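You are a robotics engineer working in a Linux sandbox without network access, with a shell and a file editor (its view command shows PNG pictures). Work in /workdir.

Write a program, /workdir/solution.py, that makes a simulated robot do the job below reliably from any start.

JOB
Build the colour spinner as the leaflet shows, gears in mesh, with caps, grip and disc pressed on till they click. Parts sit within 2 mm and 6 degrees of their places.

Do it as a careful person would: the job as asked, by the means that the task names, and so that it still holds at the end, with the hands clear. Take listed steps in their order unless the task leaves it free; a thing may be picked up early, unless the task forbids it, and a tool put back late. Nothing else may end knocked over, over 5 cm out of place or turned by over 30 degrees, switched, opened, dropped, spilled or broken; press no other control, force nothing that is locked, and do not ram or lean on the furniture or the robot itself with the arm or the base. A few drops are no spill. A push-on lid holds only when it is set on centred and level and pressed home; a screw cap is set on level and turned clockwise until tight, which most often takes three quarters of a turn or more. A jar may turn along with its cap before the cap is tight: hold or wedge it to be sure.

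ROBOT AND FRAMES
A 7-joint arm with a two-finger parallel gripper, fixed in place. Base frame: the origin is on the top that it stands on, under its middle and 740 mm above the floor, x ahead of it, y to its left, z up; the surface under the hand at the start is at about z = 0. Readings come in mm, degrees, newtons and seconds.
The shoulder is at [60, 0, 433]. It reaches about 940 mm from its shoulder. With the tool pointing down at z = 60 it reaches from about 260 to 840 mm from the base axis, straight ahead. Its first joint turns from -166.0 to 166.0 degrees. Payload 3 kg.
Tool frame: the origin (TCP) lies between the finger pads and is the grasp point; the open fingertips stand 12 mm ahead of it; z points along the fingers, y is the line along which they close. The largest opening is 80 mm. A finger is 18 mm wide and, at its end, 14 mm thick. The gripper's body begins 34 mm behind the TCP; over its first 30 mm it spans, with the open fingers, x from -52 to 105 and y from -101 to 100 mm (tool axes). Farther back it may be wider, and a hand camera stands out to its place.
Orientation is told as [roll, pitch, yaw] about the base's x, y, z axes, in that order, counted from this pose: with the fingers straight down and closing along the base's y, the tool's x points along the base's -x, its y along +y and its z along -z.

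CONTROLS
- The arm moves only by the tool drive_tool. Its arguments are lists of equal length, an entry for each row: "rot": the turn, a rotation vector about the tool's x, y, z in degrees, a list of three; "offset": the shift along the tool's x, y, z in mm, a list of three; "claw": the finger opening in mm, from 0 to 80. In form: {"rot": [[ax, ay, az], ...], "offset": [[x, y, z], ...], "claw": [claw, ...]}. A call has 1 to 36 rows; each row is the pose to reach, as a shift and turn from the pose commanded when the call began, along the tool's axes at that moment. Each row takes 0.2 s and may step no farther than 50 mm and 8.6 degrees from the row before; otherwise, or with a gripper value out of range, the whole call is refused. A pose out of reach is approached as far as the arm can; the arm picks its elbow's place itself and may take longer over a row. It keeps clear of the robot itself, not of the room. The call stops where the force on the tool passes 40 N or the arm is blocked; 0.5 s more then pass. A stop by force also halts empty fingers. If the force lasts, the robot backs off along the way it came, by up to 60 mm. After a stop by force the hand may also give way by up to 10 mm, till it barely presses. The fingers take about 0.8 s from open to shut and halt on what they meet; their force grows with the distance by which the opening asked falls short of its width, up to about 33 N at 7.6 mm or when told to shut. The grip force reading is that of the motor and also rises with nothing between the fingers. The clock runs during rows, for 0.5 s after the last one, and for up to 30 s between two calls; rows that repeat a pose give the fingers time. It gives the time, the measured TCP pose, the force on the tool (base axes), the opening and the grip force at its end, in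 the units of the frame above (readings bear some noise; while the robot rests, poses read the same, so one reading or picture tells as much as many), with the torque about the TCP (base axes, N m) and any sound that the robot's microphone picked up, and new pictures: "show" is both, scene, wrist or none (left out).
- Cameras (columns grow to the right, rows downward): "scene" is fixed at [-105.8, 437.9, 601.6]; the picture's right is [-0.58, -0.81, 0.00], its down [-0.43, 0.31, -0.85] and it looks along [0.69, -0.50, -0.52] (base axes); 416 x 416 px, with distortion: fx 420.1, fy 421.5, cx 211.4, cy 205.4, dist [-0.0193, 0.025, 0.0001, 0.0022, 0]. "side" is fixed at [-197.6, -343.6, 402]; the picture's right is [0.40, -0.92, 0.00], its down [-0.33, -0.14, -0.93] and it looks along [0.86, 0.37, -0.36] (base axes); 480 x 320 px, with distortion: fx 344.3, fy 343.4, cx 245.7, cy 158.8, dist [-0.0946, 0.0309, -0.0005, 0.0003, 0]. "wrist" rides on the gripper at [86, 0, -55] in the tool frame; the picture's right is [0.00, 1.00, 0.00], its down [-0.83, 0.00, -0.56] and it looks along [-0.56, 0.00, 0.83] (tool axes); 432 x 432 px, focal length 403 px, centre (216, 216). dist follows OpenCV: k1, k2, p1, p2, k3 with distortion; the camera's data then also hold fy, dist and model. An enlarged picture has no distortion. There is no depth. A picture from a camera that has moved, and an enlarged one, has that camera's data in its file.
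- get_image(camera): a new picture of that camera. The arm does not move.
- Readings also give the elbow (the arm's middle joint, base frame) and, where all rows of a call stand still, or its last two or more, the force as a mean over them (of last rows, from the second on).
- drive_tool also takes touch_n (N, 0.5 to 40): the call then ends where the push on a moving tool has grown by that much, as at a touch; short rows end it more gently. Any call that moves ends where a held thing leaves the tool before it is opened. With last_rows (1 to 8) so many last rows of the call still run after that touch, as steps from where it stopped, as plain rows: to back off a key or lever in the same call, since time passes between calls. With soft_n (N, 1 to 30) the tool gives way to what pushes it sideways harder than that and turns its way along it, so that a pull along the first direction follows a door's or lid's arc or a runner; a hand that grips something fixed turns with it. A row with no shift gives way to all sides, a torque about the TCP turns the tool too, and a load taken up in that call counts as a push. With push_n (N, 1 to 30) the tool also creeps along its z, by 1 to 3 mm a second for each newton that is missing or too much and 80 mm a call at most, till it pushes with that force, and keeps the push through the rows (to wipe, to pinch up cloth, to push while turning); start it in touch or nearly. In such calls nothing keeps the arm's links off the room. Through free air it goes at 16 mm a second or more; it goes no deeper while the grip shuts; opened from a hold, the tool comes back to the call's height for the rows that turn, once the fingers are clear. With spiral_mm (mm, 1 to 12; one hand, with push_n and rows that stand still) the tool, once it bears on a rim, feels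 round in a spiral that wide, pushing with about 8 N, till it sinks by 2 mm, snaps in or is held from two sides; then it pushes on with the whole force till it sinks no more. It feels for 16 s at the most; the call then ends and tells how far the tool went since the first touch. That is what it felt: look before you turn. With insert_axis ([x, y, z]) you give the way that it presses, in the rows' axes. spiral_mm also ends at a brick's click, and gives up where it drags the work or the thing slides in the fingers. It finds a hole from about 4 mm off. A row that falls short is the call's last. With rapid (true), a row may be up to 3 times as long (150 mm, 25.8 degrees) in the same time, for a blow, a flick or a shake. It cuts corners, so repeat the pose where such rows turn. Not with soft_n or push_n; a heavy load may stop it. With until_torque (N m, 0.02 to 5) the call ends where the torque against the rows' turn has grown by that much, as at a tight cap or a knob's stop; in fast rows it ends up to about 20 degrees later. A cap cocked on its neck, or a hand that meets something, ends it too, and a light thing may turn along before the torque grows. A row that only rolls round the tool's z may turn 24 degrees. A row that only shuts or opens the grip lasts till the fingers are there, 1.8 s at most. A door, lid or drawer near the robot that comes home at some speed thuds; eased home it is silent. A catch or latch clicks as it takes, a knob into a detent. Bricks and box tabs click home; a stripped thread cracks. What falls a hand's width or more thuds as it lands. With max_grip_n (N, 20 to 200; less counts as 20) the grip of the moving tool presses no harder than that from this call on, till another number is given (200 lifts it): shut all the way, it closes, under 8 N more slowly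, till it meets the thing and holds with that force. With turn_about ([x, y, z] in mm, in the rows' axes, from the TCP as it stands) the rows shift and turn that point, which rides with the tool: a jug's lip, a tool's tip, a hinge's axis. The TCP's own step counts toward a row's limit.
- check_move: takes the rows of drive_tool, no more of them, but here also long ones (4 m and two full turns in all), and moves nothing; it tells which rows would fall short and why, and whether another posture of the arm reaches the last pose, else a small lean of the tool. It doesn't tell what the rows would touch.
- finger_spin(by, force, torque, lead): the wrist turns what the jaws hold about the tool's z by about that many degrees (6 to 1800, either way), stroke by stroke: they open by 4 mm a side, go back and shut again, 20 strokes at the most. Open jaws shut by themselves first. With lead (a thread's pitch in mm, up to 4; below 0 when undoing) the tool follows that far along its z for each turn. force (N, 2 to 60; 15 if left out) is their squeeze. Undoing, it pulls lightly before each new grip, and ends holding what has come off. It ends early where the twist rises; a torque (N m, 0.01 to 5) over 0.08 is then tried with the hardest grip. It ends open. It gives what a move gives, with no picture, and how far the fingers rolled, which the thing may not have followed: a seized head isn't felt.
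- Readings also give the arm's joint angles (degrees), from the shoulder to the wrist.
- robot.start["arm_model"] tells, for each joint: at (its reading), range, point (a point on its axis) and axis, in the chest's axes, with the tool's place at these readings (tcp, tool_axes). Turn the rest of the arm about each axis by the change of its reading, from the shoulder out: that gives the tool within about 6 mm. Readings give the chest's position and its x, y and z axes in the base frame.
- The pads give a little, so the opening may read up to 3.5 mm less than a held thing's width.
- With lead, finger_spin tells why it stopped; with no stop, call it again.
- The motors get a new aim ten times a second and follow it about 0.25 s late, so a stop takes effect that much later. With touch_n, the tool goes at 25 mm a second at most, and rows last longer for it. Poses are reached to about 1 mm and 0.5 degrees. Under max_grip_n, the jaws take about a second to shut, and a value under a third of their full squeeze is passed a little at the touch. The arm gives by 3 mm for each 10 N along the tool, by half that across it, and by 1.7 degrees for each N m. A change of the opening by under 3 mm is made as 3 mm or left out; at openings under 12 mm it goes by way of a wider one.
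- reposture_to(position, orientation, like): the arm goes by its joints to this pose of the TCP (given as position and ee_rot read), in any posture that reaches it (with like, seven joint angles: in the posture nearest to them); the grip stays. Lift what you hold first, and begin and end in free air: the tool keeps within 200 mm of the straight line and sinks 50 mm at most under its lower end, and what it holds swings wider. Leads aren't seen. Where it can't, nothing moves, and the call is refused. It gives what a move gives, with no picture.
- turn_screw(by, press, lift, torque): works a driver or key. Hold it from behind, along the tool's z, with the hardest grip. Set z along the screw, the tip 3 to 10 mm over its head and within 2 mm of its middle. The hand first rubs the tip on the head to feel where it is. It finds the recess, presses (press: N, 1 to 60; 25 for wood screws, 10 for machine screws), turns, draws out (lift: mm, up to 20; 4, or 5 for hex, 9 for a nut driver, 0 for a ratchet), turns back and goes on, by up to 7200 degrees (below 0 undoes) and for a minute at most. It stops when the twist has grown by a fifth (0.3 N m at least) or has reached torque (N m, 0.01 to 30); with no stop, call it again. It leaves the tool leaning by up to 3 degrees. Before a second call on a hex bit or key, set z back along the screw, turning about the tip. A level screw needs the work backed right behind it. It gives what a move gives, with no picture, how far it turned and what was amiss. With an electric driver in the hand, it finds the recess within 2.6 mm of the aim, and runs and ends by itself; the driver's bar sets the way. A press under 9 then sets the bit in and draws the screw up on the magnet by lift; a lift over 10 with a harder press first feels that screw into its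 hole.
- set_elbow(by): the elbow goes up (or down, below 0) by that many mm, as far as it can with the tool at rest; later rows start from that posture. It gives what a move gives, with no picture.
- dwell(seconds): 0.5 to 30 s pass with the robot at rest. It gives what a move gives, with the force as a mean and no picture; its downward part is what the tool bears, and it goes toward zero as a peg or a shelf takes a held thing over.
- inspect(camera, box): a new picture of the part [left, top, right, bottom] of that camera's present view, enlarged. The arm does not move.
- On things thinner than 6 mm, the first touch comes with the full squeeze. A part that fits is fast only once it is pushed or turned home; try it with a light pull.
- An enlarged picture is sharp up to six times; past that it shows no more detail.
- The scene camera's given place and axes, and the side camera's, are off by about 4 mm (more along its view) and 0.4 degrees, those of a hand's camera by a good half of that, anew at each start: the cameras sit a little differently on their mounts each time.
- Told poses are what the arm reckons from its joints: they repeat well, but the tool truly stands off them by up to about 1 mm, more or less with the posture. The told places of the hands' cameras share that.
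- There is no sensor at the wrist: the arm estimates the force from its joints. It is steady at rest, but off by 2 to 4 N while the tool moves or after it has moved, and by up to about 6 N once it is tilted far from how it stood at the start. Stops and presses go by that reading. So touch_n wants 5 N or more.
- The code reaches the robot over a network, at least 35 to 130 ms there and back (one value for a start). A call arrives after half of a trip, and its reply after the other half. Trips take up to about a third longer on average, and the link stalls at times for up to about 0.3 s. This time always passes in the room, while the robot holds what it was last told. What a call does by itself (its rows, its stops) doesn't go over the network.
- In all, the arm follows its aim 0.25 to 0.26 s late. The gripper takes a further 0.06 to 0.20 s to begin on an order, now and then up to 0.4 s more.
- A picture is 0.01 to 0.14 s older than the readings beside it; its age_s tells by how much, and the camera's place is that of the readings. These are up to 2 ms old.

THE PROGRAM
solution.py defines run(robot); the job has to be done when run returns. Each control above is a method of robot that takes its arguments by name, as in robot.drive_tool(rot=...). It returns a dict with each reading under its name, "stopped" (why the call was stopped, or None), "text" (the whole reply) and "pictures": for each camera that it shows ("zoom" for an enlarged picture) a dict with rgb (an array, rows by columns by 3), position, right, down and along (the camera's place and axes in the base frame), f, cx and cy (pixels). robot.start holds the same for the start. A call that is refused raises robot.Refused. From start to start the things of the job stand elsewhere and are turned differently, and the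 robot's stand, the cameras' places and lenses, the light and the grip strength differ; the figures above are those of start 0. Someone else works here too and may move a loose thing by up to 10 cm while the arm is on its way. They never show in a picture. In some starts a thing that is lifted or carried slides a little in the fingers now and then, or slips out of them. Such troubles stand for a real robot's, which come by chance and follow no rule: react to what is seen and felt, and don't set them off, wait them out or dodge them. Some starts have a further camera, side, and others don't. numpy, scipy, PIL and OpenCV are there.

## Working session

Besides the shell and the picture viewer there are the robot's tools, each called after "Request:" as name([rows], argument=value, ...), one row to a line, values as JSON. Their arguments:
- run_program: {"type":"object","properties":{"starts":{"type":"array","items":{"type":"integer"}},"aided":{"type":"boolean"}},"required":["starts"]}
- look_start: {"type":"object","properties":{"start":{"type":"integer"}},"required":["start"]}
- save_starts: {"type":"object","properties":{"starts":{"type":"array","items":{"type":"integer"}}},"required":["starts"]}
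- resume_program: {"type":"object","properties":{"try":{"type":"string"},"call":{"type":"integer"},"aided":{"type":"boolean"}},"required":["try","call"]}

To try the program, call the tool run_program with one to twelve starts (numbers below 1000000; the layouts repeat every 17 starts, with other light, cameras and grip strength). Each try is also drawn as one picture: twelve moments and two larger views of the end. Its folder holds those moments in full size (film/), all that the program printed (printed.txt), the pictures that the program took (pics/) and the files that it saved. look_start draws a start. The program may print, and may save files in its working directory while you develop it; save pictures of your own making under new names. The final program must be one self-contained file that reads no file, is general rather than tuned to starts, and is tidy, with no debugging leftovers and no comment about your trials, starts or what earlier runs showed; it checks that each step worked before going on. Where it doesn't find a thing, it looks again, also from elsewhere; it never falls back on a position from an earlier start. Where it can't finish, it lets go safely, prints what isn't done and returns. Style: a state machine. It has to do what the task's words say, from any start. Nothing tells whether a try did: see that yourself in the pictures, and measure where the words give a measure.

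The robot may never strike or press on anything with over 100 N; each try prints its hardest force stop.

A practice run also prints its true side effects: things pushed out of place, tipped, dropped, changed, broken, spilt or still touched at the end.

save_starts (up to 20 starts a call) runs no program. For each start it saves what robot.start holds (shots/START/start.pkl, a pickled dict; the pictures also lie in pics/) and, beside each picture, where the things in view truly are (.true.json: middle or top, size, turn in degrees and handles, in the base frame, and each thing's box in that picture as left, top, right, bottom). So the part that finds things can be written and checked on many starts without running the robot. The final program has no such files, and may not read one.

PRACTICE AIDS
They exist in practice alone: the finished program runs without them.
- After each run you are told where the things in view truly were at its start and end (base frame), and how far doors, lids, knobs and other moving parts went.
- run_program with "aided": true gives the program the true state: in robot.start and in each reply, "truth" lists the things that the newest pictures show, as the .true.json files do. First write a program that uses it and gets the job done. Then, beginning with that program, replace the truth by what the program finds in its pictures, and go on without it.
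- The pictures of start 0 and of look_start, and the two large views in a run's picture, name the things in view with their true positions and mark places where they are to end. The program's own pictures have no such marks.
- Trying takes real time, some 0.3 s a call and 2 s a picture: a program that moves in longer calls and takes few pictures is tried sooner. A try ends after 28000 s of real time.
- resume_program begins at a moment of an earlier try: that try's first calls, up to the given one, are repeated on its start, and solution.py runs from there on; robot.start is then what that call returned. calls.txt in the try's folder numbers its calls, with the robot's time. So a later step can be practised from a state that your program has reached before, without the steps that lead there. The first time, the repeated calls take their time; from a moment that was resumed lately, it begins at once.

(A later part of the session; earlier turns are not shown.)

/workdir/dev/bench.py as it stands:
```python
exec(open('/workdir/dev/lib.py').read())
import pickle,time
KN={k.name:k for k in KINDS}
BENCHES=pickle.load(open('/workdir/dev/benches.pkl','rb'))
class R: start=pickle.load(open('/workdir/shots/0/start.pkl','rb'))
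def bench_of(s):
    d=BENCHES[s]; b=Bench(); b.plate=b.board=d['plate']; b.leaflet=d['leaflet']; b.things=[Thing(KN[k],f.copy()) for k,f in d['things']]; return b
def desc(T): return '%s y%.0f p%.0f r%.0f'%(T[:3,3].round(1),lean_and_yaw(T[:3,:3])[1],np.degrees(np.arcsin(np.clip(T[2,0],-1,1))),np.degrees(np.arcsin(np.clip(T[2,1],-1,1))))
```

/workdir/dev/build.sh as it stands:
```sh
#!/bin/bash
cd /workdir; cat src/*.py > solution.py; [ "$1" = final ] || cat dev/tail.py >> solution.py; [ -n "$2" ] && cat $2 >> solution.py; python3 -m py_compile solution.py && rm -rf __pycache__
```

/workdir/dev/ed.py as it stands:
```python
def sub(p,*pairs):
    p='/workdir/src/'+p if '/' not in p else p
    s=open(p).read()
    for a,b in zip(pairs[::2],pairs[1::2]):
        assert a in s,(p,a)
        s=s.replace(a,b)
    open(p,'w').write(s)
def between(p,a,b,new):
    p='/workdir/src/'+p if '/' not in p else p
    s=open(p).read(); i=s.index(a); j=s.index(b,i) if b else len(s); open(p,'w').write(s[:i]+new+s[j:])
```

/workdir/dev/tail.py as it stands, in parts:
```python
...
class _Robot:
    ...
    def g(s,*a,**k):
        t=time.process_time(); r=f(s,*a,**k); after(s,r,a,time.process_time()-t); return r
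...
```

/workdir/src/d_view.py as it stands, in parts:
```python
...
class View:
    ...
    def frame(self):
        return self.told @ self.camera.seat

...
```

```bash
cd /workdir && cat > solution.py <<'E'
import cv2
def run(robot):
    print(robot.start['opening'], robot.start['grasp_force'], robot.start['stopped'])
    r=robot.dwell(seconds=0.5); print(r['opening'], r['grasp_force'])
    r=robot.inspect(camera='wrist',box=[130,200,302,372]); cv2.imwrite('my_wrist.png',r['pictures']['zoom']['rgb'][...,::-1])
E
sed -n 68,73p runs/046_start167/calls.txt; sed -n '/^def pinched/,/^def settled/p' src/g_plan.py; sed -n '/^    def grasp(self, thing/,/^    def fitting/p' src/g_plan.py | head -90
```

```text
68 78.2 s drive_tool
69 81.3 s drive_tool
70 82.5 s drive_tool
71 83.6 s drive_tool
72 84.6 s drive_tool
73 85.4 s check_move
def pinched(shape, held):
    """The pose in the hand that a part takes when the fingers close on it."""
    axis = held[:3, 2]
    point, kept = (shape.middle, Y) if by_its_ends(held) else (shape.grasp_point, X + Z)
    axes = turn(swing(axis, axis * kept)) @ held[:3, :3]
    return pose(apply(held, point) * (1, 0, 1) - axes @ point, axes)


def settled(shape, frame):
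    def grasp(self, thing, step, supposed=None, finely=False):
        """A grasp from which the part can be fitted, or else stood up, or else laid down in a better place.

        For a supposed pose of the part, it is a plain grasp from which it can be stood up.
        """
        frame = thing.frame if supposed is None else supposed
        shape = thing.kind.shape.as_taken(frame)
        solids, obstacles, own = self.bench.solids(thing), self.bench.obstacles(thing), shape.solids(frame)
        tier, centre = shape.held_tier(), apply(frame, shape.grasp_point)
        most_detour = np.inf if supposed is None else LAYING_COST
        skews = (0, -10, 10, -20, 20) if supposed is None and not finely else [0]
        if tier.teeth:
            spins = (np.arange(tier.teeth[0]) + 0.5) * 360 / tier.teeth[0] + tier.teeth[2] - 90
        else:
            spins = np.arange(0.0, 360, 180 if supposed is not None else 2 if finely else 10)
            if not shape.cranked:
                spins += heading(frame[:3, :3].T @ (Z if abs(frame[2, 2]) < 0.9 else -self.arm.aim[:3, 0]))
        options = []
        for skew, pitch in product(skews, np.arange(-180.0, 180, 2.5 if finely else 5)):
            slant = turn(X * skew) @ turn(Y * pitch) @ DOWN
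            turns = frame[:3, :3] @ Rotation.from_euler('z', spins, degrees=True).as_matrix() @ slant
            turns = turns[(-turns[:, 2, 2] > np.cos(np.radians(MOST_LEAN))) & (np.abs(turns[:, 2, 1]) < 0.45)]
            detour = self.detour(shape, inverse(pose(shape.grasp_point, slant))) if len(turns) else np.inf
            for axes in turns if detour < most_detour else []:
                awkward = 2 * abs(skew) + 0.3 * lean_of(axes) + 40 * abs(axes[2, 1])
                options.append((detour + awkward + self.effort(pose(centre, axes)), (axes, skew, detour)))

        def check(option):
            axes, skew, detour = option
            nominal = pose(centre - 6 * axes[:, 2], axes)
            if self.room([nominal], body_balls(), solids) < -8 or not self.reaches(nominal):
                return None
            for spare in (14, 7):
                opening = 2 * tier.outer + spare + min(shape.height, 18) * np.sin(np.radians(abs(skew)))
                for shortfall, tool in self.pad_places(shape, frame, axes, opening, solids):
                    hover = tool @ pose(-Z * HOVER)
                    way = [tool, tool @ pose(-Z * 12), tool @ pose(-Z * 30), shifted(tool, Z * 8), hover]
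                    if min(self.margin(way, opening, solids), self.margin(way[:3], opening, own)) < 0.8:
                        continue
                    if not (self.reaches(tool) and self.reaches(hover, easily=not finely)):
                        return None
                    held = inverse(tool) @ frame
                    if detour < STANDING_COST:
                        fitting = self.fitting(thing, held, step, hover)
                        further = np.clip(fitting.cost - 12, 0, STANDING_COST) if fitting else STANDING_COST
                    else:
                        further = max(0, self.detour(shape, held) - detour)
                    tight = max(0, 6 - self.margin(way[:1], opening, obstacles))
                    cost = shortfall + 3 * tight + (14 - spare) / 2 + further
                    return Plan(cost, tool, hover, opening) if detour + further < most_detour else None
            return None

        return cheapest(options, check, 12 if supposed is None else 1)

    @staticmethod
    def detour(shape, held):
        """The cost of getting a part that is held like this upright on its axle."""
        slant = lean_of(held)
        if slant <= MOST_FITTING_LEAN:
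            return slant
        lean = least_lean(shape, held)
        if lean <= most_standing_lean(shape):
            return STANDING_COST + 40 * lean / most_standing_lean(shape)
        return LAYING_COST + 0.1 * abs(slant - 90) if lean <= lying_leans(shape).max() else np.inf

    @staticmethod
    def pad_places(shape, frame, axes, opening, solids):
        """Poses with these axes, deep and shallow, that put much of the part's axis between the pads; with costs."""
        (low, high), tier, centre = shape.held_at, shape.held_tier(), apply(frame, shape.grasp_point)
        line = apply(frame, np.outer(np.arange(max(low - 2, tier.bottom), high + 0.1, 0.5), Z))
        steps = np.array(list(product(np.arange(-9, 9.1), [0], np.arange(-14, 4.1))))
        origins = centre + steps @ axes.T
        local = (line[None] - origins[:, None]) @ axes
        held = 0.5 * ((np.abs(local[..., 0]) < 8.2) & (np.abs(local[..., 2] - 3) < 8.2)).sum(1)
        corners = [(x, side * y, z) for x, z in ((-9, 4), (-9, 10), (-7, TIP), (0, TIP), (7, TIP), (9, 10), (9, 4))
                   for y in (grip_width(shape) / 2, opening / 2 + 7, opening / 2 + 14) for side in (-1, 1)]
        corners = origins[:, None] + np.array(corners) @ axes.T
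        room = np.min([solid.distance(corners).min(1) for solid in solids if solid.distance(centre) < 70]
                      + [np.full(len(origins), 9.0)], axis=0)
        if axes[:, 2] @ frame[:3, 2] < -0.85:
            room = np.minimum(room, ((corners - frame[:3, 3]) @ frame[:3, 2]).min(1) - low + 1.8)
        off_centre = np.linalg.norm(np.cross(local[:, 0] - 3 * Z, axes.T @ frame[:3, 2]), axis=1)
        costs = (1.5 * np.maximum(min(14, held.max()) - held, 0) + 1.2 * off_centre + 8 * np.maximum(1.7 - room, 0)
                 + 0.2 * np.linalg.norm(steps + 3 * Z, axis=1))
        places = []
        for allowed in (room > 1, room > 3.5, (room > 1) & (steps[:, 2] < -7)):
            allowed = np.flatnonzero(allowed & (held >= 4.5))
            if len(allowed):
                best = allowed[costs[allowed].argmin()]
                places.append((0.5 * costs[best], pose(origins[best], axes)))
```

Request:
resume_program(try="046_start167", call=70)

```text
start 167: the program ran to its end; ended at 84 s after 2 calls; force stops 0; side effects: gear pinion is still touched; picture: runs/047_start167/film.png
truly, at the start (base frame, mm): gear plate middle [308.0, -393.0, 46.0], turned 135.0 degrees; tall pinion middle [338.0, -600.0, 11.0], turned 106.0 degrees; short spacer middle [612.0, -463.0, 5.0], turned 113.0 degrees; medium spacer middle [203.0, -237.0, 22.0], turned 55.0 degrees; long spacer middle [518.0, -388.0, 15.0], turned 101.0 degrees; double gear middle [471.0, -560.0, 22.0], turned 61.0 degrees; double gear middle [117.0, -216.0, 22.0], turned 135.0 degrees; crank gear middle [87.0, -323.0, 13.0], turned 54.0 degrees; axle cap middle [575.0, -423.0, 7.0], turned -98.0 degrees; axle cap middle [233.0, -272.0, 19.0], turned -62.0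 degrees; axle cap middle [173.0, -175.0, 19.0], turned -117.0 degrees; crank grip middle [374.0, -279.0, 20.0], turned -152.0 degrees; colour disc middle [455.0, -401.0, 18.0], turned 135.0 degrees; gear project board middle [336.0, -364.0, 10.0], turned 135.0 degrees; colour spinner leaflet middle [143.0, -612.0, 133.0], turned 134.0 degrees
truly, at the end (base frame, mm): gear plate middle [308.0, -393.0, 46.0], turned 135.0 degrees; tall pinion middle [337.0, -600.0, 11.0], turned 108.0 degrees; short spacer middle [612.0, -463.0, 5.0], turned 113.0 degrees; medium spacer middle [203.0, -237.0, 22.0], turned 55.0 degrees; long spacer middle [518.0, -388.0, 15.0], turned 101.0 degrees; double gear middle [471.0, -560.0, 22.0], turned 61.0 degrees; double gear middle [117.0, -216.0, 22.0], turned 135.0 degrees; crank gear middle [87.0, -323.0, 13.0], turned 54.0 degrees; axle cap middle [575.0, -423.0, 7.0], turned -98.0 degrees; axle cap middle [233.0, -272.0, 19.0], turned -62.0 degrees; axle cap middle [173.0, -175.0, 19.0], turned -117.0 degrees; crank grip middle [374.0, -279.0, 20.0], turned -152.0 degrees; colour disc middle [455.0, -401.0, 18.0], turned 135.0 degrees; colour spinner leaflet middle [143.0, -612.0, 133.0], turned 134.0 degrees; gear project board middle [336.0, -364.0, 10.0], turned 135.0 degrees; duster middle [466.0, -879.0, 20.0], its own corners [[451.0, -933.0, 6.0], [368.0, -912.0, 1.0], [483.0, -898.0, 40.0], [557.0, -896.0, 1.0]], 20% lying open
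17.9 26.0 None
17.9 26.3
```

```bash
cd /workdir && python3 -c "
import cv2;i=cv2.imread('runs/047_start167/my_wrist.png');cv2.imwrite('pics/g.png',cv2.resize(i,(500,500)))"; sed -n '/^def grip_width/,/^def pinched/p' src/g_plan.py; sed -n '/^    def pad_places/,/^    def end_grasp/p' src/g_plan.py | tail -8; grep -c "" /dev/null; for f in runs/04[16]_*/log.txt runs/029_*/log.txt; do awk -v f=$f '/^> /{ if(prev=="GRASP" && $2=="APPROACH") print f, $0; prev=$2}' $f; done
```

```text
def grip_width(shape, held=np.eye(4)):
    tier = shape.held_tier()
    if by_its_ends(held):
        return shape.height
    return 2 * tier.outer * (np.cos(np.pi / tier.teeth[0]) if tier.teeth else 1)


def most_standing_lean(shape):
    """The lean from which a part that is let go is sure to settle on its foot."""
    return 0.6 * np.degrees(np.arctan2(shape.tiers[0].outer, shape.weight_height))


def lying_leans(shape):
    """The leans from which a part that is let go is sure to settle on its side or rim, the best first."""
    return shape.lies[0] + np.array((0, 3) if shape.flat else (0, -10, 10, 20))


def pinched(shape, held):
        for allowed in (room > 1, room > 3.5, (room > 1) & (steps[:, 2] < -7)):
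            allowed = np.flatnonzero(allowed & (held >= 4.5))
            if len(allowed):
                best = allowed[costs[allowed].argmin()]
                places.append((0.5 * costs[best], pose(origins[best], axes)))
        return places

    def end_grasp(self, thing):
0
runs/041_start146/log.txt > APPROACH #72 t83 cpu25 tall pinion on axle A
runs/041_start146/log.txt > APPROACH #81 t95 cpu28 tall pinion on axle A
runs/046_start167/log.txt > APPROACH #72 t85 cpu26 tall pinion on axle A
runs/046_start167/log.txt > APPROACH #99 t124 cpu35 tall pinion on axle A
runs/029_start131/log.txt > APPROACH #96 t115 cpu25 short spacer on axle B
runs/029_start131/log.txt > APPROACH #112 t171 cpu102 short spacer on axle B
runs/029_start133/log.txt > APPROACH #93 t111 cpu25 tall pinion on axle A
runs/029_start133/log.txt > APPROACH #102 t123 cpu28 tall pinion on axle A
runs/029_start135/log.txt > APPROACH #566 t886 cpu608 crank grip on the crank gear
runs/029_start135/log.txt > APPROACH #646 t1064 cpu956 crank grip on the crank gear
runs/029_start135/log.txt > APPROACH #747 t1261 cpu1271 crank grip on the crank gear
```

View /workdir/pics/g.png

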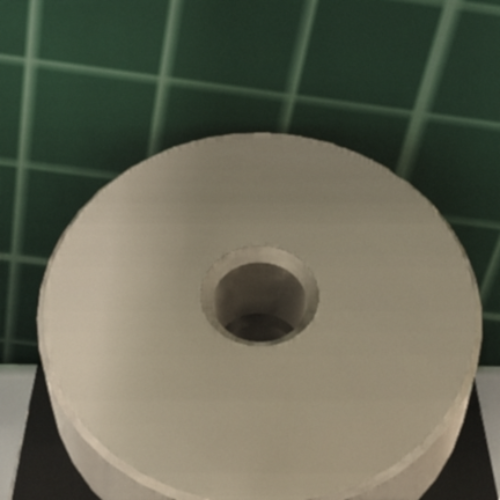

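```bash
cd /workdir && python3 - <<'E'
exec(open('dev/ed.py').read())
sub('g_plan.py',"""        if axes[:, 2] @ frame[:3, 2] < -0.85:
            room =""","""        if axes[:, 2] @ frame[:3, 2] < -0.85 or shape.tiers[0].outer > tier.outer:
            room =""")
E
head -40 dev/t_regress.py; head -50 dev/t_rand.py
```

```text
exec(open("/workdir/dev/refit.py").read().rsplit("\nif __n"+"ame__",1)[0])
def one(d):
    D=run_views(d); out=[]; c=0
    for n,r in enumerate(D['views']):
        if r['tag']!='loose': continue
        k=KN[r['kind']]; v,f=refit(D,r); c+=1
        new=f.credible and (r['slack']==8 or f.weakest>WEAK_SIDE); old=r['q']>GOOD_FIT
        dm=np.linalg.norm(apply(f.frame,k.shape.middle)-apply(r['frame'],k.shape.middle)); a=f.frame[:3,2]@r['frame'][:3,2]; da=np.degrees(np.arccos(min(1,abs(a) if k.shape.reversible else a)))
        if new!=old or (old and (dm>1 or da>3)): out.append('%s v%d %s %s q%.2f>%.2f w%.2f c%.2f moved %.1f turned %.0f'%(d,n,r['kind'],'locate' if r['slack']==8 else 'scan',r['q'],f.quality,f.weakest,f.contrast,dm,da))
    return '%s: %d fits\n'%(d,c)+''.join('   '+o+'\n' for o in out)
if __name__=='__main__':
    from multiprocessing import Pool
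    ds=[p.split('/')[-2] for p in sorted(glob.glob('/workdir/runs/%s_*/views.pkl'%sys.argv[1])) if 'start135' not in p]
    for o in Pool(2).imap_unordered(one,ds): print(o,end='',flush=True)
exec(open('/workdir/dev/bench.py').read())
LAY=pickle.load(open('/workdir/dev/layouts.pkl','rb'))
def real_bench(s):
    P,Lf,th=LAY[s]; b=Bench(); b.plate=b.board=P; b.leaflet=Lf; b.things=[Thing(KN[k],f.copy()) for k,f in th]; return b
def rand_bench(seed):
    if seed<17: return real_bench(seed)
    rg=np.random.default_rng(seed); b=Bench(); P=b.plate=b.board=LAY[rg.integers(17)][0]
    s=rg.integers(17); b.leaflet=P@inverse(LAY[s][0])@LAY[s][1]
    for kind in KINDS:
        for n in range(kind.count):
            for _ in range(500):
                P0,_l,th=LAY[rg.integers(17)]; c=[f for k,f in th if k==kind.name]; c.sort(key=lambda f:(inverse(P0)@f)[0,3]); F=inverse(P0)@c[n]; sh=kind.shape
                m=apply(F,sh.middle); fixed=kind in (COLOUR_DISC,YELLOW_GEAR)
                if not fixed: m[:2]+=rg.uniform(-25,25,2)
                lying=F[2,2]<.5 or (not sh.flat and rg.random()<.06)
                w=apply(P,m); lv=b.support(w)
                if lv>P[2,3]+15 or (b.support(w,sh.radius*.8)!=b.support(w,-sh.radius*.8)) or m[1]<-182: continue
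                ax=turn(Z*rg.uniform(0,360))@(turn(Y*sh.lies[0]) if lying else np.eye(3))
                fr=centred(sh,np.r_[w[:2],lv+(sh.lies[1] if lying else sh.height/2)],ax)
                bl=moved_balls(shifted(fr,Z),sh.balls)
                if not fixed and (clearance(bl,b.obstacles())<6 or clearance(bl,[b.tall_solids()[-1]])<14 or clearance(bl,b.parts())<18 or clearance(bl,[Solid.box(np.eye(4),(-300,-131,-10),(150,217,102))])<0): continue
                if not fixed and any(gap(w,apply(P,q))<sh.size+42 for q in ((-110,-97,0),(260,10,0))): continue
                b.things.append(Thing(kind,fr)); break
            else: raise Exception(kind.name)
    return b
def sim(s):
    b=rand_bench(s); arm=Arm(R); pl=Planner(arm,b); out=[]; T0=time.process_time(); notes=[]
    stat=Counter()
    def route(goal,balls,solids):
        used=['d']
        for n in ('joint_crossing','arc_crossing','lifted_crossing'):
            setattr(pl,n,lambda *a,n=n,**k:(k or used.append(n[0]),getattr(Planner,n)(pl,*a,**k))[1])
        r=next(pl.routes(goal,balls,solids),None); stat[used[-1] if r else 'none']+=1
        if r:
            stat['rows']+=len(r); P=[arm.aim]+r
            assert max(distance_between(x,y) for x,y in zip(P,P[1:]))<49 and max(turn_between(x,y) for x,y in zip(P,P[1:]))<8.5
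            arm.joints=arm.kinematics.solve(goal)
        return r
    for st in STEPS:
        th=min(b.loose(st.kind),key=lambda t:gap(t.middle,b.plate[:3,3])); p=None; tag=''; m0=apply(inverse(b.plate),th.middle).round(); w0=th.middle.round()
        for n in range(10):
            g=pl.taking(th,st)
            if g is None: tag+='?'; break
            if pl.sight_room(g.hover,th.middle)<=7:
                tag+='v' if any(pl.viewpoint(th.middle,d,np.arange(0,360,30),(34,20,45,5,55,65)) for d in (190,260,340)) else 'V'
            if route(g.hover,hand_balls(round(g.opening)),b.solids()) is None: tag+='r'; pl.failed.append(g.hover); continue
            arm.aim=g.hover
            if g.stroke is not None: th.frame=shifted(th.frame,g.stroke*.95); th.frame=shifted(th.frame,Z*(b.support(th.middle)-lowest(th.frame,th.kind.shape.balls))); tag+='N'; continue
            sh=th.kind.shape.as_taken(th.frame); held=pinched(sh,inverse(g.tool)@th.frame); arm.opening=grip_width(sh,held)-1
            p=pl.fitting(th,held,st) or pl.setting_down(th,held,st)
```

```bash
cd /workdir && sed -n 50,90p dev/t_rand.py; (time python3 dev/t_rand.py 0 40) > /tmp/rand_new.txt 2>&1; tail -50 /tmp/rand_new.txt | cut -c1-170
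```

```text
            p=pl.fitting(th,held,st) or pl.setting_down(th,held,st)
            if not p: tag+='P'; break
            if route(p.hover,hand_balls(20),b.solids(th)) is None: tag+='R'
            arm.aim=p.hover; F=p.tool@held
            if p.final: th.frame=F; tag+='.'; break
            th.frame=settled(th.kind.shape,F); tag+='D'
        bad=not tag.endswith('.') or any(c in tag for c in 'VrR')
        if bad: notes.append('%s board%s base%s tilt%.0f'%(th.kind.name,m0[:2],w0[:2],angle_between(th.frame[:3,2],Z)))
        th.frame=spun(b.seat(st)[0],heading((inverse(b.plate)@th.frame)[:,0]) if not th.kind.shape.cranked else 0); th.step=st; out.append(tag); pl.failed.clear()
    return '%s %s %s %.0fs %s'%('BAD' if notes else 'ok ',s,' '.join(out),time.process_time()-T0,'; '.join(notes))+' '+str(dict(stat))
if __name__=='__main__':
    from multiprocessing import Pool
    a=sys.argv[1:]; seeds=range(*map(int,a[0].split('-'))) if '-' in a[0] else list(map(int,a))
    for l in Pool(2).imap(sim,seeds): print(l,flush=True)
ok  0 . . . . . . . . . . D. . 25s  {'j': 26, 'rows': 223}
ok  40 D. . . . . . . . . . DD. . 25s  {'j': 30, 'rows': 352}

real	0m25.882s
user	0m50.060s
sys	0m0.957s
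```

```bash
cd /workdir && timeout 570 python3 dev/t_rand.py 1-37 | cut -c1-150
```

```text
ok  1 D. . . . . . . . . . D. . 23s  {'j': 28, 'rows': 272}
ok  2 . . . . . . . . v. . DD. . 25s  {'j': 28, 'rows': 283}
ok  3 . . . . . . . . . . DD. . 27s  {'j': 27, 'rows': 262, 'd': 1}
ok  4 . . . . . . . . . NND. DD. . 40s  {'j': 29, 'rows': 287, 'd': 3}
ok  5 . . . . . . . . . D. DD. . 34s  {'j': 28, 'rows': 233, 'd': 2}
ok  6 . . . . . . . . . . D. . 25s  {'j': 25, 'rows': 213, 'd': 1}
ok  7 . . . . . . . . . . D. . 23s  {'j': 26, 'rows': 267}
ok  8 . . . . D. . . . . . DD. . 27s  {'j': 28, 'rows': 245, 'd': 2}
ok  9 . . . . . . . . . . D. . 23s  {'j': 26, 'rows': 230}
ok  10 DD. . . . . . . . . . DD. . 32s  {'j': 31, 'rows': 319, 'd': 1}
ok  11 . . . . . . . . D. . DD. . 27s  {'j': 28, 'rows': 257, 'd': 2}
ok  12 . . . . . . . . . . D. . 30s  {'j': 26, 'rows': 244}
ok  13 . . . . . . . . . D. DD. . 42s  {'j': 29, 'rows': 278, 'd': 1}
ok  14 DD. . . . . . . . . . D. . 27s  {'j': 29, 'rows': 325, 'd': 1}
ok  15 . . . . . . . . . D. . . 25s  {'j': 25, 'rows': 259, 'd': 1}
ok  16 . . . . . . . . . vD. DD. . 41s  {'j': 30, 'rows': 318}
ok  17 . . . . . . . . . . D. . 27s  {'j': 26, 'rows': 243}
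ok  18 . . . . . . . . . . D. . 22s  {'j': 25, 'rows': 286, 'd': 1}
ok  19 . . . . . . . . . D. D. . 26s  {'j': 28, 'rows': 279}
ok  20 DD. . . . . . . . . D. . . 31s  {'j': 29, 'rows': 246, 'd': 1}
ok  21 . . . . . . . . D. . D. . 34s  {'j': 28, 'rows': 288}
ok  22 D. . . . . . . . . . DD. . 33s  {'j': 29, 'rows': 297, 'd': 1}
ok  23 . . . . . . . . . . D. . 28s  {'j': 26, 'rows': 249}
ok  24 D. . . . . . . . . . DD. . 26s  {'j': 30, 'rows': 269}
ok  25 . DD. . . . . . . . D. DD. . 43s  {'j': 31, 'rows': 291, 'd': 3}
ok  26 . . . . . . . . . . DD. . 29s  {'j': 28, 'rows': 269}
ok  27 . . . . . . . . . . DD. . 29s  {'j': 28, 'rows': 282}
ok  28 . . . . . . . . . . . . 23s  {'j': 24, 'rows': 194}
ok  29 . . . . . . . . . . D. . 23s  {'j': 26, 'rows': 309}
ok  30 . . . . . . . . . D. D. . 25s  {'j': 27, 'rows': 248, 'd': 1}
ok  31 . . . . . . . . . . DD. . 30s  {'j': 28, 'rows': 291}
ok  32 . . . . . D. . . . DD. D. . 29s  {'j': 32, 'rows': 311}
ok  33 DD. . . . . . . . . . DD. . 30s  {'j': 31, 'rows': 314, 'd': 1}
ok  34 . D. . . . . . . . . D. . 33s  {'j': 27, 'rows': 288, 'd': 1}
ok  35 . . . . . . . . . . D. . 26s  {'j': 26, 'rows': 228}
ok  36 . . . . . D. . . . D. D. . 35s  {'j': 29, 'rows': 274, 'd': 1}
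```

```bash
cd /workdir && dev/build.sh && rm -rf /tmp/src_bak_048 && cp -r src /tmp/src_bak_048
```

```text
(no output)
```

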